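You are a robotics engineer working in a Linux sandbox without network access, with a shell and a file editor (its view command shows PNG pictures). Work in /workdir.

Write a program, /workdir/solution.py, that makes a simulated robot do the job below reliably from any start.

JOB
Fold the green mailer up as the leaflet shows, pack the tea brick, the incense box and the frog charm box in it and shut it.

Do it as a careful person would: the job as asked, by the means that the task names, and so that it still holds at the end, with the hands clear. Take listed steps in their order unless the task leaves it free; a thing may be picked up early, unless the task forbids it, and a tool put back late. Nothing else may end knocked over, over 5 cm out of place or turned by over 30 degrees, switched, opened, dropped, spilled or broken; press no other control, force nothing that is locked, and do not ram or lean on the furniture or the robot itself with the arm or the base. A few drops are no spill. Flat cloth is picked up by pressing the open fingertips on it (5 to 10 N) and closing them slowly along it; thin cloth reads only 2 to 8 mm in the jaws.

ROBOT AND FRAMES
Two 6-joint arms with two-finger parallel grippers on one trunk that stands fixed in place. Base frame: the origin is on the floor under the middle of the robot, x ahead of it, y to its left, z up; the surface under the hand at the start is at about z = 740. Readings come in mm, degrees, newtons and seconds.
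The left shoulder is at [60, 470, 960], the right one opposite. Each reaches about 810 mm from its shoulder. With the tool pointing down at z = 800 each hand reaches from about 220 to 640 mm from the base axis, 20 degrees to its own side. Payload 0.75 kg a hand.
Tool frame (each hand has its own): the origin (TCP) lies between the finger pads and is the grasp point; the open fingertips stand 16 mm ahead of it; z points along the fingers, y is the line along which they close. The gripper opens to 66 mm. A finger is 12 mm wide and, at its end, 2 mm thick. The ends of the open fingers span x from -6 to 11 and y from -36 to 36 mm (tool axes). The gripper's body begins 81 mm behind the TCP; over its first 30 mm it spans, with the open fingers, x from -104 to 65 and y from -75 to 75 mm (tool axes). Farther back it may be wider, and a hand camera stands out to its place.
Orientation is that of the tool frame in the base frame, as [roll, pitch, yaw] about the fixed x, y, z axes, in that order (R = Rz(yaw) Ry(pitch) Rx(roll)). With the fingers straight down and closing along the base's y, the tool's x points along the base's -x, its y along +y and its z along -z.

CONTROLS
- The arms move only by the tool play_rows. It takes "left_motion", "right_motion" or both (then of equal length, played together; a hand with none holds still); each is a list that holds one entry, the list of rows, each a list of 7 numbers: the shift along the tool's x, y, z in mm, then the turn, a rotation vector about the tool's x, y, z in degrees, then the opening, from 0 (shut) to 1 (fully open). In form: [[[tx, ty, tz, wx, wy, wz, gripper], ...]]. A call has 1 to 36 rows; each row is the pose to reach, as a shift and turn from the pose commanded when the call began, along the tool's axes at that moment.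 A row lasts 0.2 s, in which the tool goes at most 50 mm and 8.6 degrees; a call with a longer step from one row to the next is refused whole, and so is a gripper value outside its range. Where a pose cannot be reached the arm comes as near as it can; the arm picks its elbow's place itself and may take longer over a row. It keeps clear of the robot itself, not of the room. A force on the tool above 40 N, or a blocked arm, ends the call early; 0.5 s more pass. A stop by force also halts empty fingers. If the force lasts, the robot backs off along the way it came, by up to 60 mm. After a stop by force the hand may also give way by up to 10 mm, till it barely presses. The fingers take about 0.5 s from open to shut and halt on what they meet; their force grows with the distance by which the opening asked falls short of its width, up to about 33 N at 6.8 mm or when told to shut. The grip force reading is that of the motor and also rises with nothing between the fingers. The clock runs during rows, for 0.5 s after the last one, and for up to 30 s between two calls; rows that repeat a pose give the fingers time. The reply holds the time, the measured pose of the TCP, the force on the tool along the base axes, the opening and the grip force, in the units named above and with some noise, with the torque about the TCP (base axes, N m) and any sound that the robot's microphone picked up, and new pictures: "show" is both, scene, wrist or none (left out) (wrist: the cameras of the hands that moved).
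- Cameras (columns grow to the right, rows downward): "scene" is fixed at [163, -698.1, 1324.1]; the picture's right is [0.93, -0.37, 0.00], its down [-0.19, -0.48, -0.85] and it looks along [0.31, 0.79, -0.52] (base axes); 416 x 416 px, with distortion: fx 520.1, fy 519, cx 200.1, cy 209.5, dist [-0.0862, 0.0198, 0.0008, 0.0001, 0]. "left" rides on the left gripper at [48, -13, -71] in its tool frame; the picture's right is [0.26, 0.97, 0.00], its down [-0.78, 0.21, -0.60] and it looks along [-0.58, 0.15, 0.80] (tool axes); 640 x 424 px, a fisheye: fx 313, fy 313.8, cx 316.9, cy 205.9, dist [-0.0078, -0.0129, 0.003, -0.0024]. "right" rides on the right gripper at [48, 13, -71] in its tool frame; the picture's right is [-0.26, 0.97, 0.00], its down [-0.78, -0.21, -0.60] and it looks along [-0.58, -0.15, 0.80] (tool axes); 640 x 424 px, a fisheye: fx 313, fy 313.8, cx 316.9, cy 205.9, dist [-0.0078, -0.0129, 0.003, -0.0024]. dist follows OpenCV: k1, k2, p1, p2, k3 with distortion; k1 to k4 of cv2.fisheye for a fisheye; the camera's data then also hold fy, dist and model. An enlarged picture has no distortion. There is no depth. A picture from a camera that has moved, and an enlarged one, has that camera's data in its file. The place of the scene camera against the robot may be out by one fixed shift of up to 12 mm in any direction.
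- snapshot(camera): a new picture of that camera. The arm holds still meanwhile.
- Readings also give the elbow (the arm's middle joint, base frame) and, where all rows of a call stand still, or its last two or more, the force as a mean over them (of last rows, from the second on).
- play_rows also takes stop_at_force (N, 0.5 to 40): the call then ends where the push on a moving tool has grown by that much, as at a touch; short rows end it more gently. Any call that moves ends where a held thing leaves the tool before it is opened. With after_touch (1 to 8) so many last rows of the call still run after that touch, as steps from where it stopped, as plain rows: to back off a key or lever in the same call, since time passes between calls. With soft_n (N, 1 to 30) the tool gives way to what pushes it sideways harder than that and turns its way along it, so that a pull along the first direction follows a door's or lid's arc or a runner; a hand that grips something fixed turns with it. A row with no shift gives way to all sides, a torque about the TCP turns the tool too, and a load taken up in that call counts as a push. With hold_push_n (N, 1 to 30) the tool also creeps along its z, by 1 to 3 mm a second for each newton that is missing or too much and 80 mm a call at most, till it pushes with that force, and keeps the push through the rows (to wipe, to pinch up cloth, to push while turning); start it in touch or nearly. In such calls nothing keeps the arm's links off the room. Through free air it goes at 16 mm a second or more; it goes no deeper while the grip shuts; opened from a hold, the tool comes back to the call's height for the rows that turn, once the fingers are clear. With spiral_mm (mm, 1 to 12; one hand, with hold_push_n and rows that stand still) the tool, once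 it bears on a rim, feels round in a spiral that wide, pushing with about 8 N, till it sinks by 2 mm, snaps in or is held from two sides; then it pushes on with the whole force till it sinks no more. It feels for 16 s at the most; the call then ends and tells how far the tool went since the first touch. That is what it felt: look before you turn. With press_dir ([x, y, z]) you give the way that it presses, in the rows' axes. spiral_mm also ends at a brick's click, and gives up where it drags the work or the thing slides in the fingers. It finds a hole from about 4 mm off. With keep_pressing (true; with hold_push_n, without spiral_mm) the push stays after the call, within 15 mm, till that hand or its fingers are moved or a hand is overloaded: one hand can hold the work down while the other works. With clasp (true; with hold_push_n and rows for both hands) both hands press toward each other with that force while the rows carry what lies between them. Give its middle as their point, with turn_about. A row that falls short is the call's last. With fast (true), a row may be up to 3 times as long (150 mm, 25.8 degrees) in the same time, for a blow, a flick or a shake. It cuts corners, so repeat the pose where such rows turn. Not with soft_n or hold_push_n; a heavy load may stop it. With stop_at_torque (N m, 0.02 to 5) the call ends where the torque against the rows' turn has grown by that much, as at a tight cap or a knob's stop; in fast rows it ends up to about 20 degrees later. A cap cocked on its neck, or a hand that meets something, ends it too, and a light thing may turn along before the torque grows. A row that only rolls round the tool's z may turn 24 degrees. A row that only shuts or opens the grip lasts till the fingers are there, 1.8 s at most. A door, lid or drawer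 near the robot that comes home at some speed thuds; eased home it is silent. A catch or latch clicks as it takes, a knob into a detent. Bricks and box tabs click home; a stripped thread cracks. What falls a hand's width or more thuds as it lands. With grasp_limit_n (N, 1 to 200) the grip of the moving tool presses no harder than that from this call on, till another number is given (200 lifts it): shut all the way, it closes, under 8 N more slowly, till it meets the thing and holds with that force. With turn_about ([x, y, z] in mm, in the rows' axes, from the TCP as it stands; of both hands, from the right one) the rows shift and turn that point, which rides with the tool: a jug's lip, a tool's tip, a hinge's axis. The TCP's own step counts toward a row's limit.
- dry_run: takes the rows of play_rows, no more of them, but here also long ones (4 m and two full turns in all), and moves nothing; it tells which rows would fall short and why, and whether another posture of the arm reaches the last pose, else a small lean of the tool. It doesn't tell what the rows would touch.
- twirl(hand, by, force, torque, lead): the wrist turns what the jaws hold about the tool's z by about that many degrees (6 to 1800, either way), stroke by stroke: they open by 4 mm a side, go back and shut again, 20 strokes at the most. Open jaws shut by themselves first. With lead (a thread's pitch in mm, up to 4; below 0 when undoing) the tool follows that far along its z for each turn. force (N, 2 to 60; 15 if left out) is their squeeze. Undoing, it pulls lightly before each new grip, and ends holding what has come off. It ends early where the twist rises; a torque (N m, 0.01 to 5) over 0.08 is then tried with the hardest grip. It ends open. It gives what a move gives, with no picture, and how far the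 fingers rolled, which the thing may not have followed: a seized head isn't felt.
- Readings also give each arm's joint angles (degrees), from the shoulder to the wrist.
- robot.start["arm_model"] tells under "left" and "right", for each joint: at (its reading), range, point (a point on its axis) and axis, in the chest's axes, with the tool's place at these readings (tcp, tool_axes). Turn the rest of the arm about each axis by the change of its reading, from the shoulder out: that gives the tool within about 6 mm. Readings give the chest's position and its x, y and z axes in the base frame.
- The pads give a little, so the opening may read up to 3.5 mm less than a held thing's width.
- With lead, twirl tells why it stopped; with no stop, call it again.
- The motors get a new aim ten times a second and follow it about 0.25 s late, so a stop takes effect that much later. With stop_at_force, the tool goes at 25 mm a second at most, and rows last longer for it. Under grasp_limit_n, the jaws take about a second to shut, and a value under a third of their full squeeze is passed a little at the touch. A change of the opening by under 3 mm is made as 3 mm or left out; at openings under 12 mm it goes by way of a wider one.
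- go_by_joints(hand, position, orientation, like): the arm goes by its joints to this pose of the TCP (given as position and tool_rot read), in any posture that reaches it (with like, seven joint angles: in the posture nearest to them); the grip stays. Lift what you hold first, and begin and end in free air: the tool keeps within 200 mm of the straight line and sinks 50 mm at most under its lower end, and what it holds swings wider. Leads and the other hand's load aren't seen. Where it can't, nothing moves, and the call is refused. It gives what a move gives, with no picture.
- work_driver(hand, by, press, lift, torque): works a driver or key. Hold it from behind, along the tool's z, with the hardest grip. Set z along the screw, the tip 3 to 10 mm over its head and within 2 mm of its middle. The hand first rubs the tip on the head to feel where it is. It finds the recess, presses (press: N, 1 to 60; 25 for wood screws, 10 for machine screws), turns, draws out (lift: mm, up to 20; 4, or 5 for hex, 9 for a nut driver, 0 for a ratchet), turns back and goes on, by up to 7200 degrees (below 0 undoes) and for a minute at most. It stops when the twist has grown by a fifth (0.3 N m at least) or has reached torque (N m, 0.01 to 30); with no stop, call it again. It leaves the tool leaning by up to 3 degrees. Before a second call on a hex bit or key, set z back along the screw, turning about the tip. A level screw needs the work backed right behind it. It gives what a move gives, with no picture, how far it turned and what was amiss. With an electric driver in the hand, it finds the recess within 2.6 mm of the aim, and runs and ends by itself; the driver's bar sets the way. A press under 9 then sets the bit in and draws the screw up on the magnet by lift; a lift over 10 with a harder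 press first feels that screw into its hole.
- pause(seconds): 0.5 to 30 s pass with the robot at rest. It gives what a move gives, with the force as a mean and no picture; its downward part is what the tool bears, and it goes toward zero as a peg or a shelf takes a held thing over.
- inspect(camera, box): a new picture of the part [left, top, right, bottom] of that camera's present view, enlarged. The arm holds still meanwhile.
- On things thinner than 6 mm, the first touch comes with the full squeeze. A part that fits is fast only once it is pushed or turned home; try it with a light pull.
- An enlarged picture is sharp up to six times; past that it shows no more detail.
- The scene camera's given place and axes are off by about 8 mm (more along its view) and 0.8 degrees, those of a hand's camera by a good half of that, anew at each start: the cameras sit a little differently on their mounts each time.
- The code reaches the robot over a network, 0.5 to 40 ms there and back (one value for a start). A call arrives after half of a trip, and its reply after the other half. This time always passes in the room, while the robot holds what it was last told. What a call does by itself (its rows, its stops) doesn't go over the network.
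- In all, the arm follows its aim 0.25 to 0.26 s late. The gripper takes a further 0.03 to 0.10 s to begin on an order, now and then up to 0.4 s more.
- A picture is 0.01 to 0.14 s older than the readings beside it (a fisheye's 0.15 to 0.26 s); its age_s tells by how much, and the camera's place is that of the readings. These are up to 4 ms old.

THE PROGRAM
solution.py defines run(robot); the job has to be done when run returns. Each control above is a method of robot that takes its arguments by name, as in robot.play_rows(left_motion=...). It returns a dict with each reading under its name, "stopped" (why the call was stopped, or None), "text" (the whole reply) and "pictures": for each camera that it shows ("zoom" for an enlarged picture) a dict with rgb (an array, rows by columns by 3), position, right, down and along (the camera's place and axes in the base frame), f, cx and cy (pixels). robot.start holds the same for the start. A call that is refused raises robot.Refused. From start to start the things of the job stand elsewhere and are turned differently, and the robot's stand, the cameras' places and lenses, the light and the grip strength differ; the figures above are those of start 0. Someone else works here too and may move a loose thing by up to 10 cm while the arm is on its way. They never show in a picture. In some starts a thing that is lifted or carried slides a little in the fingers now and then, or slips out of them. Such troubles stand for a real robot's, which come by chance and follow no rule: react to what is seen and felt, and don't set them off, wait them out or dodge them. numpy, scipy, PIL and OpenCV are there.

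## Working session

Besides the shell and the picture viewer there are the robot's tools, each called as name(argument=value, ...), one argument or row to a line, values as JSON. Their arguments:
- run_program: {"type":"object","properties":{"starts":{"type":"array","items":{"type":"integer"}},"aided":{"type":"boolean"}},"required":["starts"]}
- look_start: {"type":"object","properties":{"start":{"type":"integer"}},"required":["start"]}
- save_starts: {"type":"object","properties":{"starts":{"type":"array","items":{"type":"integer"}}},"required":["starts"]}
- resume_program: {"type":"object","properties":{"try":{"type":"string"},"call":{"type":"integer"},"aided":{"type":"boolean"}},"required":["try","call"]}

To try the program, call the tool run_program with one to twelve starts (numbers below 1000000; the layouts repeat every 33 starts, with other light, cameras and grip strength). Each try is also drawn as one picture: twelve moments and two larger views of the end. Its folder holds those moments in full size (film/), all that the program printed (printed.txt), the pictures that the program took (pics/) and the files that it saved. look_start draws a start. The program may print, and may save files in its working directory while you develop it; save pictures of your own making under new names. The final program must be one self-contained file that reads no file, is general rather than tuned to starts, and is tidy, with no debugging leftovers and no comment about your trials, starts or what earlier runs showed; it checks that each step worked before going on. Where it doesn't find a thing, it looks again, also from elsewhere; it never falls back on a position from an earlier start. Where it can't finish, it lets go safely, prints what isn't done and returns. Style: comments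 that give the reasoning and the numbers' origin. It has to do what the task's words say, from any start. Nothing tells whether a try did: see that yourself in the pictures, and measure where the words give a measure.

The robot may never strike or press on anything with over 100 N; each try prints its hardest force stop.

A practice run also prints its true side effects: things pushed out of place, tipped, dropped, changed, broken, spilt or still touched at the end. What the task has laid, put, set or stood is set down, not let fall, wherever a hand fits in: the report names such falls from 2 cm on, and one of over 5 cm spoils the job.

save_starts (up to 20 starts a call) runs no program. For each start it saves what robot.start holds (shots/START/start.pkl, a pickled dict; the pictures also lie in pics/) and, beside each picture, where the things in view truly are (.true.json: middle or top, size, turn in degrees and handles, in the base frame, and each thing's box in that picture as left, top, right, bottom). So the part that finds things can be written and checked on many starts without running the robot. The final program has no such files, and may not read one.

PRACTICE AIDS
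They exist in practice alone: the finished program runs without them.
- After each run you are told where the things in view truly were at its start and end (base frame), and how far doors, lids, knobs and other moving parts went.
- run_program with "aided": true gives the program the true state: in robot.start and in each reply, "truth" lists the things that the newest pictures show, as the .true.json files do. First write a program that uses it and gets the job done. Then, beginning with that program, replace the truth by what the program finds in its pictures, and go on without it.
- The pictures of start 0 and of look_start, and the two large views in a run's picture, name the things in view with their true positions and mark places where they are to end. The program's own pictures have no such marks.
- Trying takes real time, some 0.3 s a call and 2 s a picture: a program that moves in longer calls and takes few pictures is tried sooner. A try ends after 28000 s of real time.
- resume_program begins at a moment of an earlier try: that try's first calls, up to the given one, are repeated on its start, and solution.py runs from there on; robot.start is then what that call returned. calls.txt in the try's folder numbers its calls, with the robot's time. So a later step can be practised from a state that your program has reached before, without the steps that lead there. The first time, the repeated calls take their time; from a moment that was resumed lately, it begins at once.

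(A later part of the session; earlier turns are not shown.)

```bash
cd /workdir && wc -l src/*.py && cat src/d_see.py
```

```text
    73 src/a_math.py
   165 src/b_arm.py
   146 src/c_card.py
   301 src/d_see.py
    50 src/dry.py
   293 src/e_move.py
    33 src/f_job.py
   461 src/g_fold.py
    82 src/h_shut.py
   170 src/i_pack.py
   154 src/j_plan.py
    26 src/k_look.py
     6 src/t1.py
     5 src/t2.py
     5 src/t3.py
    92 src/z_dev.py
  2062 total
# ---------------------------------------------------------------------------------------------------------------
# Seeing the mailer

def project(picture, points):
    """Pixels of points given in the base frame."""
    offset = np.atleast_2d(points) - picture['position']
    x, y, z = (offset @ picture[k] for k in ('right', 'down', 'along'))
    k = picture.get('dist')
    if picture.get('model') == 'fisheye':
        radius = np.hypot(x, y) + 1e-9
        angle = np.arctan2(radius, z)
        inner = np.minimum(angle, 1.3) ** 2  # the lens's polynomial means nothing outside the picture
        scale = angle * (1 + inner * (k[0] + inner * (k[1] + inner * (k[2] + inner * k[3])))) / radius
        u, v = x * scale, y * scale
    else:
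        u, v = x / np.maximum(z, 1), y / np.maximum(z, 1)
        if k is not None:
            square = np.minimum(u * u + v * v, 1)
            scale = 1 + square * (k[0] + square * k[1])
            u, v = u * scale, v * scale
    return np.c_[picture['f'] * u + picture['cx'], picture.get('fy', picture['f']) * v + picture['cy']]


def developed(picture):
    """The picture with more layers. The card's faces are green, and its cut edges are thin brown lines: `brown` is
    blind to grey and to that green. Brightness counts against the pale table, which fills much of any picture."""
    rgb = cv2.GaussianBlur(picture['rgb'].astype(np.float32), (0, 0), .7) + 6
    rgb /= np.percentile(rgb.mean(2), 85)
    green, bright, brown = 2 * rgb[..., 1] / (rgb[..., 0] + rgb[..., 2]) - 1, rgb.mean(2), rgb @ np.float32((.55, .45, -1))
    line = cv2.GaussianBlur(brown, (0, 0), .9) - cv2.GaussianBlur(brown, (0, 0), 3)
    line[cv2.dilate(cv2.morphologyEx(np.uint8(np.abs(brown) > .15), cv2.MORPH_OPEN, np.ones((6, 6))), np.ones((9, 9))) > 0] = 0
    # Votes for and against card being there. The dark hands and floor tell nothing, nor does print on the card.
    is_card = ((green > .25) & (bright > .12) & (brown < .15)) | (line > .02)
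    _, patches, sizes, _ = cv2.connectedComponentsWithStats(np.uint8((bright > .6) & ~is_card), connectivity=4)
    votes = np.float32(is_card) - ((patches > 0) & (sizes[patches, cv2.CC_STAT_AREA] > 2500))
    return dict(picture, colour=rgb, green=green, bright=bright, line=line, votes=cv2.resize(votes, None, fx=.5, fy=.5),
                line_votes=np.clip(cv2.dilate(line, np.ones((5, 5)))[2::4, 2::4] / .015 - 1, -.3, 1))


def sample(layer, pixels, outside=-1.):
    pixels = pixels.astype(np.float32)
    rows = pixels.reshape(-1, 1, 2) if pixels.ndim == 2 else pixels
    found = cv2.remap(layer, rows[..., 0], rows[..., 1], cv2.INTER_LINEAR, borderValue=outside)
    return found.reshape(pixels.shape[:-1])


def shifted(picture, change):
    spin = turn(change[3:])
    return dict(picture, position=picture['position'] + change[:3],
                **{k: spin @ picture[k] for k in ('right', 'down', 'along')})


def search_blank(pictures, cell=4):
    """The flat blank's rough place: the best match of its shape with the green seen on the table."""
    x, y = np.meshgrid(np.arange(-200, 960, cell), np.arange(-640, 640, cell), indexing='ij')
    ground = np.stack([x, y, np.full(x.shape, TABLE + CARD)], -1).reshape(-1, 3)
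    votes = np.zeros(x.shape, np.float32)
    for picture in pictures:
        pixels = project(picture, ground).reshape(*x.shape, 2)
        votes += sample(picture['votes'], pixels / 2, 0)
    votes = np.clip(votes / 2, -1, 1)
    half, best = 320 // cell, (-1e9,)
    for yaw in range(-180, 180, 3):
        shape = np.zeros((2 * half + 1,) * 2, np.float32)
        for panel in PANELS.values():
            cv2.fillPoly(shape, [np.int32((panel[3] @ rz(yaw).T)[:, 1::-1] / cell + half + .5)], 1)
        shape = 2 * shape - cv2.dilate(shape, np.ones((13, 13)))
        _, score, _, (column, row) = cv2.minMaxLoc(cv2.matchTemplate(votes, shape, cv2.TM_CCORR) / np.abs(shape).sum())
        best = max(best, (score, x[row + half, 0], y[0, column + half], yaw))
    return Mailer(*map(float, best[1:])), best[0]


def edge_samples(spacing=4):
    """Points along all the panels' edges on the flat blank: the panel's number, the point, the edge's direction."""
    found = []
    for number, (_, _, _, outline) in enumerate(PANELS.values()):
        for a, b in zip(outline, np.roll(outline, -1, 0)):
            length = norm(b - a)
            found += [(number, a + s * (b - a) / length, (b - a) / length)
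                      for s in np.linspace(.5, length - .5, int(length / spacing) + 2)]
    return map(np.array, zip(*found))


def panel_map():
    """The flat blank drawn with two cells to the mm, each holding the number of its panel or -1."""
    cells = np.full((1200, 1200), -1, np.int16)
    for number, (_, _, _, outline) in enumerate(PANELS.values()):
        cv2.fillPoly(cells, [np.int32(16 * (outline[:, 1::-1] + 300))], number, shift=3)
    return cells


def panel_at(points):
    cells = np.clip(2 * points[..., :2] + 600.5, 0, 1199).astype(int)
    return PANEL_MAP[cells[..., 0], cells[..., 1]]


PANEL_MAP = panel_map()
EDGE_PANELS, EDGE_POINTS, EDGE_WAYS = edge_samples()
EDGE_OUTWARD = np.cross(EDGE_WAYS, UP)
EDGE_IS_CUT = panel_at(EDGE_POINTS + EDGE_OUTWARD) < 0
EDGE_STARTS = np.flatnonzero(np.diff(EDGE_PANELS)) + 1


class Sight:
    """How a given mailer would look in a picture."""

    def __init__(self, picture, mailer):
        self.picture, placed = picture, mailer.placements()
        self.axes, self.shifts = (np.array([placed[name][k] for name in PANELS]) for k in (0, 1))

    def pixels(self, panels, flat):
        return project(self.picture, np.einsum('nij,nj->ni', self.axes[panels], flat) + self.shifts[panels])

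    def drawn(self, outlines, scale):
        mask = np.zeros((np.array(self.picture['green'].shape) * scale).astype(int), np.float32)
        for outline in outlines:
            for corners in np.split(np.int32(((outline + .5) * scale - .5) * 8), EDGE_STARTS):
                cv2.fillPoly(mask, [corners], 1, shift=3)
        return mask

    def cut_edges(self):
        """The samples of cut edges that face the camera and are not behind a panel."""
        eyes = np.einsum('pji,pj->pi', self.axes, self.picture['position'] - self.shifts)
        rays = eyes[EDGE_PANELS] - EDGE_POINTS
        facing = np.flatnonzero(EDGE_IS_CUT & ((rays * EDGE_OUTWARD).sum(1) > .4 * np.linalg.norm(rays, axis=1)))
        panels = EDGE_PANELS[facing]
        rays = -np.einsum('nij,nj->ni', self.axes[panels], rays[facing]) @ self.axes
        share = (CARD / 2 - eyes[:, 2:]) / (rays[..., 2] + 1e-9)
        hit = panel_at(eyes[:, None] + share[..., None] * rays) == np.arange(len(PANELS))[:, None]
        return facing[~(hit & (share > 0) & (share < .99)).any(0)]

    def agreement(self):
        """About the number of pixels that speak for this mailer, less those against it."""
        at = self.pixels(EDGE_PANELS, EDGE_POINTS)
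        lines = np.zeros_like(self.picture['line_votes'])
        cells = np.int32(at[self.cut_edges()] / 4)
        cells = cells[((cells >= 0) & (cells < lines.shape[::-1])).all(1)]
        lines[cells[:, 1], cells[:, 0]] = 1
        return 4 * np.vdot(self.drawn([at], .5), self.picture['votes']) + 16 * np.vdot(lines, self.picture['line_votes'])

    def misfit(self):
        """The number of pixels that are table well within the model, or card that goes on well beyond it."""
        mask, votes = self.drawn([self.pixels(EDGE_PANELS, EDGE_POINTS)], .5), self.picture['votes']
        _, patches = cv2.connectedComponents(cv2.morphologyEx(np.uint8(votes > .5), cv2.MORPH_OPEN, np.ones((3, 3))))
        card = np.isin(patches, patches[(mask > 0) & (patches > 0)])
        return 4 * np.sum((cv2.erode(mask, np.ones((5, 5))) > 0) & (votes < -.5) | (cv2.dilate(mask, np.ones((5, 5))) == 0) & card)

    def matches(self, span):
        """Pairs points of the model's edges with the nearest edge in the picture, within `span` pixels across it.
        Gives panels, points on the flat blank, the pixels found and the edges' normals."""
        at = self.pixels(EDGE_PANELS, EDGE_POINTS)
        across = (self.pixels(EDGE_PANELS, EDGE_POINTS + EDGE_WAYS) - at)[:, ::-1] * (1, -1)
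        across /= np.linalg.norm(across, axis=1)[:, None] + 1e-9
        faces = [EDGE_POINTS + side * CARD / 2 * UP for side in (1, -1)]
        outlines = [self.pixels(EDGE_PANELS, face) for face in faces]
        mask, walk, found = self.drawn([at, *outlines], 1), np.arange(-span - 3, span + 3.1, .5), []

        def add(chosen, flat, pixels, normals, strength_along):
            if len(chosen):
                strength = strength_along(pixels[chosen, None] + normals[chosen, None] * walk[:, None])
                a, b, c = strength[:, :-2], strength[:, 1:-1], strength[:, 2:]
                peaks = (b > a) & (b >= c) & (b > 1) & (b > .4 * strength.max(1)[:, None])
                where = walk[7:-7] + .25 * (a - c) / np.minimum(a + c - 2 * b, -1e-9)
                nearest = where[np.arange(len(chosen)), np.where(peaks, np.abs(where), 1e9).argmin(1)]
                chosen, nearest = chosen[peaks.any(1)], nearest[peaks.any(1)]
                found.append((EDGE_PANELS[chosen], flat[chosen], pixels[chosen] + normals[chosen] * nearest[:, None], normals[chosen]))

        def step(line):
            """From card, green or brown, up to something paler that is not green."""
            green, bright, brown = (sample(self.picture[layer], line, 0) for layer in ('green', 'bright', 'line'))
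            fits = ((green[:, :-12] > .25) | (brown[:, 3:-9] > .02)) & (green[:, 12:] < .15) & (bright[:, 12:] > .3)
            return fits * (bright[:, 8:-4] - bright[:, 4:-8]) / .06

        for (face, outline), way in itertools.product(zip(faces, outlines), (across, -across)):
            around = sample(mask, outline[:, None] + way[:, None] * vec(-2, 1.6, 4, 7)[:, None])
            add(np.flatnonzero((around[:, 0] > .5) & (np.abs(around[:, 1:]).max(1) < .25)), face, outline, way, step)
        add(self.cut_edges(), EDGE_POINTS, at, across, lambda line: sample(self.picture['line'], line, 0)[:, 6:-6] / .015)
        return [np.concatenate(parts) for parts in zip(*found)] or [np.zeros(0, int), np.zeros((0, 3)), *np.zeros((2, 0, 2))]

    def misses(self, matches):
        panels, flat, found, normals = matches
        return ((self.pixels(panels, flat) - found) * normals).sum(1)


def robust_fit(misses, first, span):
    return least_squares(misses, first, loss='soft_l1' if span > 8 else 'cauchy', f_scale=max(.7, span / 6))


def fit_camera(picture, mailer, spans):
    """The picture with its camera moved so that the model lies on the blank, or None if it won't."""
    change = np.zeros(6)
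    for span in spans:
        matches = Sight(shifted(picture, change), mailer).matches(span)
        if len(matches[0]) < 80:
            return None
        fit = robust_fit(lambda c: np.r_[Sight(shifted(picture, c), mailer).misses(matches), c[:3] / 30, c[3:] / 8],
                         change, span)
        change = fit.x
    return shifted(picture, change) if np.median(np.abs(fit.fun)) < .4 else None


def fit_arms(views, mailer):
    """Finds the arms' errors and the blank's place from views (arm, joints, picture); returns the place and how
    many views of the worse arm agree with it."""
    arms = list({arm.name: arm for arm, _, _ in views}.values())
    # How large each error may be: the wrist sags most, and the foot is tied loosely since only the gap between
    # the two arms matters.
    spread = np.tile([.5, .5, .5, 1.5, 3, .5, 8, 3, 2, 3, 3, 3, .5, .5, .5], len(arms))
    for spans in ((40, 25, 15, 8, 5, 3), (20, 10, 5, 3, 3)):
        fitted = [(arm, q, picture, fit_camera(arm.camera(picture, q), mailer, spans)) for arm, q, picture in views]
        fitted = [view for view in fitted if view[3]]

        def misses(values):
            errors = dict(zip(arms, values[3:].reshape(-1, 15)))
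            spin, origin = rz(values[2] - mailer.yaw), vec(*values[:2], TABLE)
            found = []
            for arm, q, picture, seen in fitted:
                camera = arm.camera(picture, q, errors[arm])
                found += [camera['position'] - origin - spin @ (seen['position'] - mailer.origin),
                          120 * sum(np.cross(spin @ seen[k], camera[k]) for k in ('right', 'down', 'along'))]
            return np.r_[np.ravel(found), values[3:] / spread]

        first = np.r_[mailer.x, mailer.y, mailer.yaw, np.ravel([arm.errors for arm in arms])]
        fit = least_squares(misses, first, loss='soft_l1')
        for arm, errors in zip(arms, fit.x[3:].reshape(-1, 15)):
            arm.errors = errors
        mailer = Mailer(*fit.x[:3])
    agree = np.abs(fit.fun[:6 * len(fitted)]).reshape(-1, 6).max(1) < 4
    return mailer, min(sum(ok and view[0] is arm for ok, view in zip(agree, fitted)) for arm in arms)


def search_mailer(pictures, mailer, creases, merit):
    """The mailer that looks most like the pictures, changing one thing at a time: its place, then each of the creases,
    alone or with the next one bent back by as much."""
    def tried(best, changes):
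        options = [best[1].changed(change) for change in changes]
        return max([best, *((merit(option), option) for option in options)], key=lambda option: option[0])

    best = merit(mailer), mailer
    for _ in range(3):
        before = best[0]
        for step in (24, 12, 6, 3):
            was = None
            while was is not best:
                was, best = best, tried(best, ({key: best[1].value(key) + way * step * unit} for way in (1, -1)
                                               for key, unit in (('x', 1), ('y', 1), ('yaw', .4))))
        for name in creases:
            folds, angles = best[1].folds, np.arange(*fold_range(name), 5.)
            after = [other for other in creases if PANELS[other][0] in (name, ('top', name[1])) and np.all(PANELS[other][1] == PANELS[name][1])
                     and other != name]
            best = tried(best, [{name: a} for a in angles] + [{name: a, other: np.clip(folds[other] + folds[name] - a, *fold_range(other))}
                                                              for a in angles for other in after])
        if best[0] < before + 100:
            break
    return best[1]


def fit_mailer(pictures, mailer, spreads):
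    """Lays the mailer's edges on those in the pictures. Each crease is held to its angle by its spread, and each
    camera to its place by what the calibration leaves: some 0.7 mm and 0.15 degrees."""
    spreads = {'x': 10, 'y': 10, 'yaw': 4, **spreads}
    first = np.r_[[mailer.value(key) for key in spreads], np.zeros(6 * len(pictures))]
    weights = 3 / np.r_[list(spreads.values()), np.tile([.7] * 3 + [.15] * 3, len(pictures))]

    def sights(values):
        moved = mailer.changed(dict(zip(spreads, values)))
        return [Sight(shifted(picture, change), moved) for picture, change in zip(pictures, values[len(spreads):].reshape(-1, 6))]

    values = first
    for span in (9, 5, 3):
        matches = [sight.matches(span) for sight in sights(values)]
        for _ in range(2):
            def misses(v):
                return np.concatenate([sight.misses(pairs) for sight, pairs in zip(sights(v), matches)])
            now = misses(values)
            slopes = np.array([(misses(values + step) - now) / .01 for step in .01 * np.eye(len(values))]).T
            trust = 1 / (1 + (now / (span / 3)) ** 2)
            values = values - np.linalg.solve(slopes.T * trust @ slopes + np.diag(weights ** 2),
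                                              slopes.T @ (trust * now) + weights ** 2 * (values - first))
    return mailer.changed(dict(zip(spreads, values)))


def track_mailer(pictures, expected, before):
    """The mailer in the pictures, and its misfit with them. A step has left it as expected, or as it was before, or
    somewhere near; only if none of that fits are the creases searched that were not worked on."""
    worked = [name for name in CREASES if expected.folds[name] != before.folds[name]]

    def merit(mailer):
        off = {name: min(abs(mailer.folds[name] - known.folds[name]) + extra for known, extra in ((expected, 0), (before, 5))) for name in CREASES}
        return (sum(Sight(picture, mailer).agreement() for picture in pictures) - norm(mailer.origin - expected.origin)
                - sum(min(angle, 30) if name in worked else min(8 * angle, 150) for name, angle in off.items()))

    starts = [expected, before] if worked else [expected]
    for creases in (worked, CREASES):
        mailer = max((search_mailer(pictures, start, creases, merit) for start in starts), key=merit)
        mailer = fit_mailer(pictures, mailer, {name: 12 if name in worked or mailer.folds[name] != expected.folds[name] else 3
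                                               for name in CREASES})
        misfit, starts = max(Sight(picture, mailer).misfit() for picture in pictures), [mailer]
        if misfit < 60:
            break
    return mailer, misfit
```

```bash
cd /workdir && cat src/c_card.py && cat src/k_look.py && cat src/z_dev.py
```

```text
# ---------------------------------------------------------------------------------------------------------------
# The mailer
#
# Its frame has the origin on the table under the middle of the base, x toward the lid and y to the left. The
# die-cut was measured in enlarged pictures of the flat blank. The card is 3 mm thick and hinges about its middle.

CARD = 3.0
WALL, LID, TUCK, TUCK_END = 50.5, 117.6, 215.0, 277.7  # creases and end along x
EAR, WING, SIDE, TOP, INNER, INNER_END = 84.9, 77.1, 88.3, 155.2, 162.1, 228.1  # and along y
SIDE_CREASES = [('side', 1), ('top', 1), ('inner', 1)]
# Where the mailer is worked on (x, y, yaw): aslant while it is flat and long, then square before the robot.
SLANT_PLACES, SQUARE_PLACE = [(350, -8, 45), (350, 8, -45)], (396, 0, 0)
BASE_POINTS = [(6, -40), (6, -20), (0, -40), (0, -20), (0, -55)]
FAR_RIM = [(10, -85, 70), (-10, -85, 70), (-25, -85, 70)]


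def both(half):
    return half + [(x, -y) for x, y in half[::-1]]


def mirrored(outline, x=1, y=1):
    return [(a * x, b * y) for a, b in outline][::x * y]


def die_cut():
    """For each panel: the one it hangs on, the way from that to it, its crease's distance that way, its outline."""
    ear = [(116, EAR), (114.6, 106.7), (99.8, 132.1), (58, 132.1), (54.1, 128.2), (53.8, EAR)]
    wing = [(210.2, WING), (189.2, 135.8), (162, 135.8), (138.9, 115.7), (126.6, 99.5), (121.3, 85.1), (120.3, WING)]
    panels = {
        'base': (None, X, 0, both([(WALL, SIDE), (-WALL, SIDE)])),
        'front': ('base', -X, WALL, both([(-WALL, 86), (-117.8, 86), (-117.8, 10.8), (-110, 7.7), (-107, 2)])),
        'back': ('base', X, WALL, both([(LID, 86), (WALL, 86)])),
        'lid': ('back', X, LID, both([(TUCK, 78.1), (LID, 78.1)])),
        'tuck': ('lid', X, TUCK, both([(TUCK_END, 51.1), (274.6, 61.4), (266.3, 69.6), (255.8, 72.8), (TUCK, 72.8)]))}
    for s in (1, -1):
        panels['front ear', s] = ('front', s * Y, EAR, mirrored(ear, -1, s))
        panels['back ear', s] = ('back', s * Y, EAR, mirrored(ear, 1, s))
        panels['wing', s] = ('lid', s * Y, WING, mirrored(wing, 1, s))
        panels['side', s] = ('base', s * Y, SIDE, mirrored([(52, SIDE), (52, TOP), (-52, TOP), (-52, SIDE)], 1, s))
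        panels['top', s] = (('side', s), s * Y, TOP, mirrored([(48, TOP), (48, INNER), (-48, INNER), (-48, TOP)], 1, s))
        panels['inner', s] = (('top', s), s * Y, INNER, mirrored(
            [(48, INNER), (45, INNER_END), (9, INNER_END), (8, 231.2), (-8, 231.2), (-9, INNER_END), (-45, INNER_END),
             (-48, INNER)], 1, s))
    return {name: (parent, way, crease, np.c_[outline, np.full(len(outline), CARD / 2)])
            for name, (parent, way, crease, outline) in panels.items()}


def fill(outline, spacing=7):
    """Points over a flat panel and along its edges."""
    low, high = outline.min(0), outline.max(0)
    contour = outline[:, :2].astype(np.float32)
    inside = [(x, y, CARD / 2) for x in np.arange(low[0], high[0], spacing) for y in np.arange(low[1], high[1], spacing)
              if cv2.pointPolygonTest(contour, (x, y), False) > 0]
    edges = [np.linspace(a, b, int(norm(b - a) / spacing) + 2) for a, b in zip(outline, np.roll(outline, -1, 0))]
    return np.vstack([np.reshape(inside, (-1, 3))] + edges)


PANELS = die_cut()
PANEL_POINTS = {name: fill(panel[3]) for name, panel in PANELS.items()}
CREASES = list(PANELS)[1:]  # each is named after the panel that it carries


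def fold_range(name):
    """The angles that a crease can take."""
    return {'front': (0, 165), 'back': (0, 165), 'lid': (-30, 100), 'side': (0, 91), 'top': (0, 115), 'inner': (0, 125)}.get(
        name if isinstance(name, str) else name[0], (-35, 175))


def folded(folds, axes=np.eye(3), shift=NONE):
    """For each panel the turn and shift that take it from the flat blank to its place."""
    placed = {None: (axes, shift)}
    for name, (parent, way, crease, _) in PANELS.items():
        axes, shift = placed[parent]
        hinge, fold = way * crease + UP * CARD / 2, turn(np.cross(way, UP) * folds.get(name, 0))
        placed[name] = axes @ fold, shift + axes @ (hinge - fold @ hinge)
    return placed


def set_after(angle):
    """Where a crease comes to rest after being bent this far: it keeps a good half, beyond the first 10 degrees."""
    return .57 * max(angle - 10, 0)


class Flap:
    """Creases that are bent together, and the point of a panel's cut edge by which they are worked."""

    def __init__(self, creases, panel, edge):
        self.creases, self.panel, self.edge = creases, panel, edge
        self.way = PANELS[panel][1]

    def along(self, angle):
        """The way from the crease to the edge, when the flap is bent by `angle`."""
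        return self.way * cos(angle) + UP * sin(angle)

    def tool(self, stance, lean):
        """A hand that leans the flap's way. The stance tells how far it looks, and leans, to the left of that."""
        look, aside = stance
        return turn(np.cross(UP, self.way) * lean) @ rz(atan2(self.way[1], self.way[0])) @ upright(look, 0, aside)


class Mailer:
    """Where the mailer lies and how far each crease is folded."""

    def __init__(self, x, y, yaw, folds=()):
        self.x, self.y, self.yaw = x, y, yaw
        self.folds = {**dict.fromkeys(PANELS, 0.0), **dict(folds)}

    @property
    def origin(self):
        return vec(self.x, self.y, TABLE)

    def changed(self, changes):
        """A copy with other values for 'x', 'y', 'yaw' or folds."""
        place = [changes.get(k, getattr(self, k)) for k in ('x', 'y', 'yaw')]
        return Mailer(*place, {name: changes.get(name, fold) for name, fold in self.folds.items()})

    def value(self, key):
        return self.folds[key] if key in self.folds else getattr(self, key)

    def placements(self):
        return folded(self.folds, rz(self.yaw), self.origin)

    def cloud(self, without=()):
        placed = self.placements()
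        return np.vstack([points @ placed[name][0].T + placed[name][1] for name, points in PANEL_POINTS.items()
                          if name not in without] + [np.zeros((0, 3))])


ASIDE = (0, 12, -12, 24, -24)
STANCES = list(itertools.product((90, -90), ASIDE))  # in which the jaws close across a flap's edge
FRONT_FLAP = Flap(['front'], 'front', (-117.8, 45))
TUCK_FLAP = Flap(['tuck'], 'tuck', (TUCK_END, 20))
INNER_FLAP = Flap(SIDE_CREASES[1:], ('inner', 1), (22, INNER_END))


class Item:
    """One of the three small boxes. Its yaw is that of its long side; the jaws close across that."""

    def __init__(self, name, length, width, height):
        self.name, self.size = name, vec(length, width, height)
        self.at, self.yaw = None, 0.  # the middle of its underside, in the base frame

    def cloud(self):
        half = self.size * (.5, .5, 0)
        return block_points(-half, self.size - half, 8) @ rz(self.yaw).T + self.at

    # -- Looking

    def locate(self):
        """The free hands step back and look where the mailer is and how it is folded."""
        free = [arm for arm in self.arms.values() if not (arm.push.any() or arm.load)]
        for arm in free:
            self.stand_back(arm)
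        if self.stirred:
            self.see_mailer([self.photo(arm) for arm in free])
            self.stirred = False

    def find_items(self):
        for arm in self.arms.values():
            self.swing(arm, vec(*self.SEARCH[0]), 1)
            self.see_items(self.photo(arm))
            self.stand_back(arm)


    def look_inside(self, item):
        """A hand looks down into the mailer."""
        arm = self.arms[1]
        self.hands_off()
        self.face(1)
        self.approach(arm, [Pose((-20, 0, 125), upright(180, -self.LEAN), 1)])
        self.look_at(item, arm)
        self.stand_back(arm)


import pickle, time, traceback
from PIL import Image
np.set_printoptions(precision=1, suppress=True, linewidth=200)
TRUE={'front wall':'front','back wall':'back','lid':'lid','tuck flap':'tuck'}
for _w,_s in(('left',1),('right',-1)):
    for _a,_b in(('front ear','front ear'),('back ear','back ear'),('lid wing','wing'),('outer wall','side'),('wall top','top'),('inner wall','inner')): TRUE[f'{_w} {_a}']=(_b,_s)
def short(k): return k if isinstance(k,str) else ''.join(w[0] for w in k[0].split()).upper()+'-+'[k[1]>0]
def fm(v,k=0): return ' '.join(f'%.{k}f'%x for x in v)
class Dev(Job):
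    def __init__(s,robot):
        super().__init__(robot); s.log=[]; s.T={}; s.n=0; s.k=0; s.off=np.zeros(3); s.t=0
        if 'STATE' in globals():
            st=min(map(pickle.loads,STATE),key=lambda st:sum(norm(a.q-st['arms'][k]['q'])+norm(a.shoulder-st['arms'][k]['shoulder'])+100*abs(st['rest'].get('t',0)-robot.start['time']) for k,a in s.arms.items()))
            for k,a in s.arms.items(): a.__dict__.update(st['arms'][k])
            s.__dict__.update(st['rest']); s.mailer=Mailer(*st['mailer']); s.face(s.side); s.stirred=True
            for i,v in zip(s.items,st.get('items',[])): i.at,i.yaw=v
        s.note(robot.start,'start')
    def say(s,*w):
        with open('trace.txt','a') as f: print(s.n,*[round(x,1) if isinstance(x,float) else x for x in w],file=f)
    def mark(s,name):
        m=s.mailer
        st={'arms':{k:a.__dict__ for k,a in s.arms.items()},'mailer':(m.x,m.y,m.yaw,m.folds),'rest':{k:v for k,v in s.__dict__.items() if k not in('robot','arms','own','other','mailer','log','items')},'items':[(i.at,i.yaw) for i in s.items]}
        pickle.dump(st,open(f'state_{name}.pkl','wb')); open('marks.txt','a').write(f'{name} {s.n}\n'); s.say('== mark',name,'t',s.t)
    def note(s,r,control):
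        for t in r.get('truth') or []: s.T[t['name'].replace('green mailer ','')]=dict(t,n=s.n)
        m=s.mailer; s.t=r.get('time',s.t)
        s.log.append(dict(r,control=control,n=s.n,side=s.side,off=s.off,mailer=m and (m.x,m.y,m.yaw,dict(m.folds)),items=[(i.at,i.yaw) for i in s.items],arm={k:dict(q=a.q,goal=a.goal,gap=a.gap,errors=a.errors,grip=a.grip,sent=a.sent,push=a.push) for k,a in s.arms.items()}))
    def call(s,control,**kw):
        try: r=super().call(control,**kw)
        except s.robot.Refused as e: s.n+=1; s.say('! refused',control,str(e)[:200]); raise
        s.n+=1; s.note(r,control)
        odd=[l for l in r['text'].split('\n') if not l.startswith(('left_','right_','chest','time')) and 'joints allow' not in l and 'stops so far' not in l and l.strip()]
        if odd and control=='play_rows': s.say('!',str(odd)[:250])
        return r
    def true_place(s):
        t=s.T['green mailer']; A=[(0,0)]; B=[t['centre'][:2]]
        for n,xy in(('front wall',(-50.5,0)),('back wall',(50.5,0)),('left outer wall',(0,88.3)),('right outer wall',(0,-88.3))):
            if n in s.T and s.T[n]['n']==t['n']: A.append(xy); B.append(s.T[n]['pivot'][:2])
        A=np.array(A,float);B=np.array(B,float)
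        return least_squares(lambda x:np.r_[(A@rz(x[2])[:2,:2].T+x[:2]-B).ravel(),wrap(x[2]-t['yaw']-90)],[*B[0],wrap(t['yaw']+90)]).x
    def true_folds(s,age=99999): return {k:s.T[n]['now'] for n,k in TRUE.items() if n in s.T and s.T[n]['n']>=s.n-age}
    def tie(s):
        p=s.true_place(); m=s.mailer; d=m.yaw-p[2]; s.off=np.r_[vec(m.x,m.y)-rz(d)[:2,:2]@p[:2],d]; s.say('tie',p,s.off)
    def cheat(s):
        p=s.true_place(); xy=rz(s.off[2])[:2,:2]@p[:2]+s.off[:2]; s.mailer=Mailer(*xy,p[2]+s.off[2],{**s.mailer.folds,**s.true_folds(1)})
    def see_mailer(s,views):
        s.log[-1]['use']=('mailer',len(views)); n=s.n; expected=dict(s.mailer.folds); s.cheat(); known=s.true_folds(); new=s.true_folds(1)
        for k in PANELS:
            if k!='base' and k not in new and abs(expected[k]-known.get(k,0))>3:
                arms=sorted((v[0] for v in views),key=lambda a:a.sign!=(s.side if isinstance(k,str) else k[1])); A,o=s.mailer.placements()[k]
                for a in arms:
                    s.zoom(a,s.frame.T@(A@PANELS[k][3].mean(0)+o-s.mailer.origin),25); new.update(s.true_folds(0))
                    if k in new: break
        s.mailer=s.mailer.changed(new); s.log[-1-(s.n-n)]['folds']=new; s.stirred=False
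    def peek(s,tag=''):
        if not s.T: return
        if tag in('stood','cracked','rolled','ironed','eased','over','down','pulled',12,21,27): s.zoom(s.own,None)
        t=s.T['green mailer']; F=s.frame.T; a=s.own; o=s.other; p=s.true_place()
        s.say('  ',tag,'at',fm(s.where(a).at),'miss',fm(s.where(a).at-s.aim(a).at,1),'F',fm(F@a.force),'gap',a.gap,'| oF',fm(F@o.force),'| m',fm((*p,t['tilt']),1),s.changes())
    def zoom(s,a,point,half=60):
        tcp,R=a.pose(a.q); p=s.mailer.origin+s.frame@(s.where(a).at if point is None else point)
        cam=dict(position=tcp+R@vec(48,-13*a.sign,-71),right=R@vec(.26*a.sign,.97,0),down=R@vec(-.78,.21*a.sign,-.6),along=R@vec(-.58,.15*a.sign,.8),f=313,cx=317,cy=206,model='fisheye',dist=[0,0,0,0])
        u,v=np.clip(project(cam,p)[0],(half,half),(640-half,424-half)); s.call('inspect',camera=a.name,box=[int(u-half),int(v-half),int(u+half),int(v+half)])
    def true_item(s,item):
        t=s.T[item.name]; item.at=np.r_[rz(s.off[2])[:2,:2]@t['centre'][:2]+s.off[:2],t['foot_top_z'][0]]; item.yaw=t['yaw']+s.off[2]; s.things[item.name]=item.cloud()
    def see_items(s,view):
        s.log[-1]['use']=('items',)
        for i in s.items:
            if i.name in s.T: s.true_item(i)
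    def look_at(s,item,arm): s.photo(arm); s.log[-1]['use']=('item',item.name); s.true_item(item)
    def peek_arm(s,a,tag):
        if not s.T: return
        p=s.true_place()
        its=[f"{i.name[:3]} {fm(rz(-p[2])@(vec(*t['centre'])-vec(*p[:2],TABLE)))} {wrap(2*(t['yaw']-p[2]))/2:.0f}/{t['tilt']}" for i in s.items for t in[s.T[i.name]] if t['n']==s.n]
        s.say('  ',tag,'at',fm(s.where(a).at),'miss',fm(s.where(a).at-s.aim(a).at,1),'F',fm(s.frame.T@a.force),'gap',a.gap,'| m',fm(p,1),*its)
    def changes(s):
        seen=s.__dict__.setdefault('seen',{}); new={k:v for k,v in s.true_folds().items() if abs(v-seen.get(k,0))>1.5}; seen.update(new)
        return ' '.join(f'{short(k)}={v:.0f}' for k,v in new.items())
    def report(s,*w): s.say('    ',*w)
    def report_stage(s,what,stage,tried):
        m=s.mailer; s.say('#',what,s.side,'stage',stage,tried,'m',fm((m.x,m.y,m.yaw)),s.changes())
    def report_trouble(s,e): s.say('TROUBLE',repr(e)[:200],[f'{f.name}:{f.lineno}' for f in traceback.extract_tb(e.__traceback__)][1:7])
    def save(s):
        pickle.dump(s.log,open('log.pkl','wb'))
def run(robot):
    b=Dev(robot)
    try: trial(b); print('END',b.n,b.t)
    except Exception as e:
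        b.report_trouble(e); print('FAIL',b.n,repr(e)[:200]); b.save(); b.recover()
    finally: b.save()
```

```bash
cd /workdir && cat src/a_math.py src/b_arm.py
```

```text
import contextlib
import itertools
import re

import cv2
import numpy as np
from scipy.optimize import least_squares
from scipy.spatial import KDTree
from scipy.spatial.transform import Rotation

# Units are mm, degrees and newtons throughout.
X, Y, UP = np.eye(3)
NONE = np.zeros(3)
TABLE, TABLE_EDGE = 740.0, 250  # the height of its top, and an x beyond which there is sure to be table


class Trouble(Exception):
    """A step did not work; the text says what is amiss."""


def vec(*numbers):
    return np.array(numbers, float)


def sin(angle):
    return np.sin(np.radians(angle))


def cos(angle):
    return np.cos(np.radians(angle))


def atan2(y, x):
    return np.degrees(np.arctan2(y, x))


def wrap(angle):
    return (angle + 180) % 360 - 180


def norm(v):
    return float(np.linalg.norm(v))


def turn(vector):
    return Rotation.from_rotvec(np.radians(vector)).as_matrix()


def turn_of(matrix):
    return np.degrees(Rotation.from_matrix(matrix).as_rotvec())


def ry(angle):
    c, s = cos(angle), sin(angle)
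    return np.array([[c, 0, s], [0, 1, 0], [-s, 0, c]])


def rz(angle):
    c, s = cos(angle), sin(angle)
    return np.array([[c, -s, 0], [s, c, 0], [0, 0, 1]])


def upright(yaw, lean_x=0, lean_y=0):
    """A tool that points down with its camera looking toward `yaw` (it closes across that way),
    then leant so that the wrist goes toward +x and +y by the given angles."""
    return turn([-lean_y, lean_x, 0]) @ rz(yaw) @ ry(180)


def steps(first, last, most):
    """Values after `first` up to `last`, at most `most` apart."""
    return np.linspace(first, last, int(np.ceil(abs(last - first) / most - 1e-9)) + 1)[1:]


# ---------------------------------------------------------------------------------------------------------------
# Arms and hands

# The hand in its tool frame, measured in the cameras' pictures. A finger tapers: for each z, its least and
# greatest x and its thickness. The blocks are the finger rail, the motor, the two cameras and the wrist.
TIP = vec(3.5, 0, 16)
FINGER = np.array([(-72, -23, 24, 31), (-62, -23, 24, 31), (-50, -31, 32, 27), (-41, -27, 28, 26), (-29, -22, 21, 23),
                   (-14, -14.5, 16, 16.5), (4, -6, 11, 8), (10, -2.5, 8, 4.5), (16, .5, 6.5, 1.5)])
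BLOCKS = np.array([[(-30, -79, -98), (30, 79, -72)], [(-42, -36, -135), (35, 36, -72)],
                   [(35, -24, -92), (63, 24, -70)], [(-118, -23, -130), (-75, 23, -97)],
                   [(-85, -20, -136), (-40, 20, -110)], [(-30, -30, -230), (30, 30, -135)]], float)
# The trunk's deck overhangs the near edge of the table: how far it juts out, and its lower and upper side.
DECK = (175, 815, 855)


def block_points(low, high, spacing=12):
    axes = [np.linspace(a, b, int((b - a) / spacing) + 2) for a, b in zip(low, high)]
    points = np.stack(np.meshgrid(*axes, indexing='ij'), -1).reshape(-1, 3)
    return points[((points == low) | (points == high)).any(1)]


BODY_POINTS = np.vstack([block_points(*block) for block in BLOCKS])
FINGER_POINTS = np.array([(x, y, z) for z, a, b, t in FINGER for x in np.linspace(a, b, 4) for y in (0, t / 2, t)])


def hand_points(tcp, axes, grip):
    finger = FINGER_POINTS + 33 * grip * Y
    return np.vstack([finger, finger * [1, -1, 1], BODY_POINTS]) @ axes.T + tcp


def hand_distance(tcp, axes, grip, points):
    """How near the given points come to a hand; 0 where one is inside it, and 50 at most."""
    local = (points - tcp) @ axes
    local = local[(np.abs(local + (28, 0, 107)) < (140, 130, 173)).all(1)]
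    if not len(local):
        return 50.0
    outside = np.maximum(np.abs(local - BLOCKS.mean(1)[:, None]) - np.diff(BLOCKS, axis=1) / 2, 0)
    body = np.sqrt(np.einsum('bpk,bpk->bp', outside, outside).min())
    x, y, z = local[:, 0], np.abs(local[:, 1]) - 33 * grip, local[:, 2]
    low, high, thick = (np.interp(z, FINGER[:, 0], FINGER[:, k]) for k in (1, 2, 3))
    gaps = np.c_[.9 * np.maximum(low - x, x - high), np.maximum(-y, .9 * (y - thick)), np.maximum(z - 16, -72 - z)]
    return min(body, np.linalg.norm(np.maximum(gaps, 0), axis=1).min(), 50.0)


def deck_distance(points):
    front, low, high = DECK
    above = np.maximum(points[:, 2] - high, low - points[:, 2])
    return np.hypot(np.maximum(points[:, 0] - front, 0), np.maximum(above, 0)).min()


def leaflet_distance(points):
    """The leaflet leans back by 30 degrees behind the work, so the hands keep on this side of such a plane."""
    return ((580 - points[:, 0]) * cos(30) + (points[:, 2] - TABLE) * sin(30)).min()


def clutter_distance(points):
    """Other people's things stand at the table's two ends, up to 130 mm high."""
    return np.maximum(330 - np.abs(points[:, 1]), points[:, 2] - TABLE - 130).min()


class Arm:
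    """One arm: its kinematics, its calibration and what it was last told."""

    REAL = [0, 1, 3, 4, 5, 6]  # the third of the seven joints listed is fixed

    def __init__(self, start, name):
        model = start['arm_model'][name]
        points = np.array(model['point'])[self.REAL]
        self.name, self.sign = name, 1 if name == 'left' else -1
        self.limits = np.array(model['range'])[self.REAL]
        self.shoulder = points[1] + np.round(start['chest position'])
        upper = points[2] - points[1]
        self.upper, self.fore = norm(upper), norm(points[4] - points[2])
        self.reach = norm(model['tcp'] - points[4])
        self.kink = atan2(norm(upper[:2]), upper[2]) - model['at'][1]
        # What the readings are off by: six joint zeros, the arm's foot, the camera's place and its turn.
        self.errors = np.zeros(15)
        self.read(start)
        self.goal, self.sent = self.q.copy(), self.q.copy()
        self.grip, self.push = self.gap / 66, NONE
        self.load = None  # the item that it carries

    def chain(self, q):
        """TCP, tool axes, and a point and the axis of each joint."""
        waist = rz(-self.sign * q[0])
        forearm = waist @ ry(q[1] + q[2])
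        rolled = forearm @ rz(-self.sign * q[3])
        tool = rolled @ ry(q[4]) @ rz(-self.sign * q[5])
        elbow = self.shoulder + self.upper * waist @ vec(sin(q[1] + self.kink), 0, cos(q[1] + self.kink))
        wrist = elbow + self.fore * forearm[:, 2]
        points = np.array([self.shoulder, self.shoulder, elbow, wrist, wrist, wrist])
        axes = np.array([-self.sign * UP, waist[:, 1], waist[:, 1], -self.sign * forearm[:, 2], rolled[:, 1],
                         -self.sign * tool[:, 2]])
        return wrist + self.reach * tool[:, 2], tool, points, axes

    def jacobian(self, q):
        tcp, _, points, axes = self.chain(q)
        return np.vstack([np.radians(np.cross(axes, tcp - points).T), axes.T])

    def read(self, reply):
        """Take the readings over. The pose is given more finely than the joints, so it refines them."""
        if self.name + '_position' not in reply:
            return
        q = np.array(reply[self.name + '_joint angles'])[self.REAL]
        tcp, tool = self.chain(q)[:2]
        seen = Rotation.from_euler('xyz', reply[self.name + '_tool_rot'], degrees=True).as_matrix()
        miss = np.r_[reply[self.name + '_position'] - tcp, turn_of(seen @ tool.T)]
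        weight = vec(10, 10, 10, 20, 20, 20)
        system = np.vstack([self.jacobian(q) * weight[:, None], 30 * np.eye(6)])
        self.q = q + np.linalg.lstsq(system, np.r_[miss * weight, np.zeros(6)], rcond=None)[0]
        self.gap = reply[self.name + '_finger_gap']
        self.force = np.array(reply[self.name + '_wrist_force'])

    def pose(self, q, errors=None):
        """Where the TCP and its axes truly are when the joints read q."""
        errors = self.errors if errors is None else errors
        tcp, tool = self.chain(q + errors[:6])[:2]
        return tcp + errors[6:9], tool

    def postures(self, tcp, tool):
        """The joint readings that give this true pose: none, or the wrist bent either way."""
        to_wrist = tcp - self.errors[6:9] - self.reach * tool[:, 2] - self.shoulder
        span, bearing = norm(to_wrist), atan2(to_wrist[1], to_wrist[0])
        if span > self.upper + self.fore - 2 or span < 100:
            return []
        slope = atan2(norm(to_wrist[:2]), to_wrist[2])
        upper = slope - np.degrees(np.arccos((self.upper ** 2 + span ** 2 - self.fore ** 2) / (2 * self.upper * span)))
        fore = slope + np.degrees(np.arccos((self.fore ** 2 + span ** 2 - self.upper ** 2) / (2 * self.fore * span)))
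        rest = (rz(bearing) @ ry(fore)).T @ tool
        roll, bend = atan2(rest[1, 2], rest[0, 2]), atan2(norm(rest[:2, 2]), rest[2, 2])
        spin = atan2(rest[2, 1], -rest[2, 0])
        found = [vec(-self.sign * bearing, upper - self.kink, fore - upper + self.kink, -self.sign * wrap(roll + half),
                     way * bend, -self.sign * wrap(spin + half)) - self.errors[:6] for half, way in ((0, 1), (180, -1))]
        return [q for q in found if self.margin(q) > 1]

    def margin(self, q):
        return min((q - self.limits[:, 0]).min(), (self.limits[:, 1] - q).min())

    def ease(self, q):
        """Degrees to spare before a joint's stop, or the stretched elbow or wrist, where control gets poor."""
        return min(self.margin(q) + 15, abs(q[4]), q[2] - self.kink)

    def command(self, q, heading):
        """The joints to ask for so that the soft arm is at q and exerts self.push, its joints going the ways `heading`.

        Sag, friction band and stiffness (N m per degree) are fitted to the gap between commands and readings.
        """
        tcp, _, points, axes = self.chain(q)
        at_wrist, at_tcp = (-(np.cross(p - points, UP) * axes).sum(1) for p in (points[4], tcp))
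        sag = vec(0, -1.22 * at_wrist[1] / 400, -.33 * at_wrist[2] / 250, -.0023 * at_tcp[3], -.001 * at_tcp[4], 0)
        band = vec(.18, 1.05 * at_wrist[1] / 400, .4 * at_wrist[2] / 250, .15, .25, .15)
        torque = np.cross(axes, tcp - points) @ self.push / 1000
        # Under load the friction is less sure, so a lead that would take from the push is left out.
        heading = np.where(heading * torque < -.3, 0, heading)
        return q + sag + band * heading + torque / vec(2.6, 3.8, 6.2, 1.1, 2.2, .5)

    def camera(self, picture, q, errors=None):
        """A picture of the hand's camera, with the camera put where it truly was."""
        errors = self.errors if errors is None else errors
        (read_at, read_axes), (at, axes) = self.chain(q)[:2], self.pose(q, errors)
        change = axes @ turn(errors[12:]) @ read_axes.T
        place = at + axes @ (read_axes.T @ (picture['position'] - read_at) + errors[9:12])
        return dict(picture, position=place, **{k: change @ picture[k] for k in ('right', 'down', 'along')})
```

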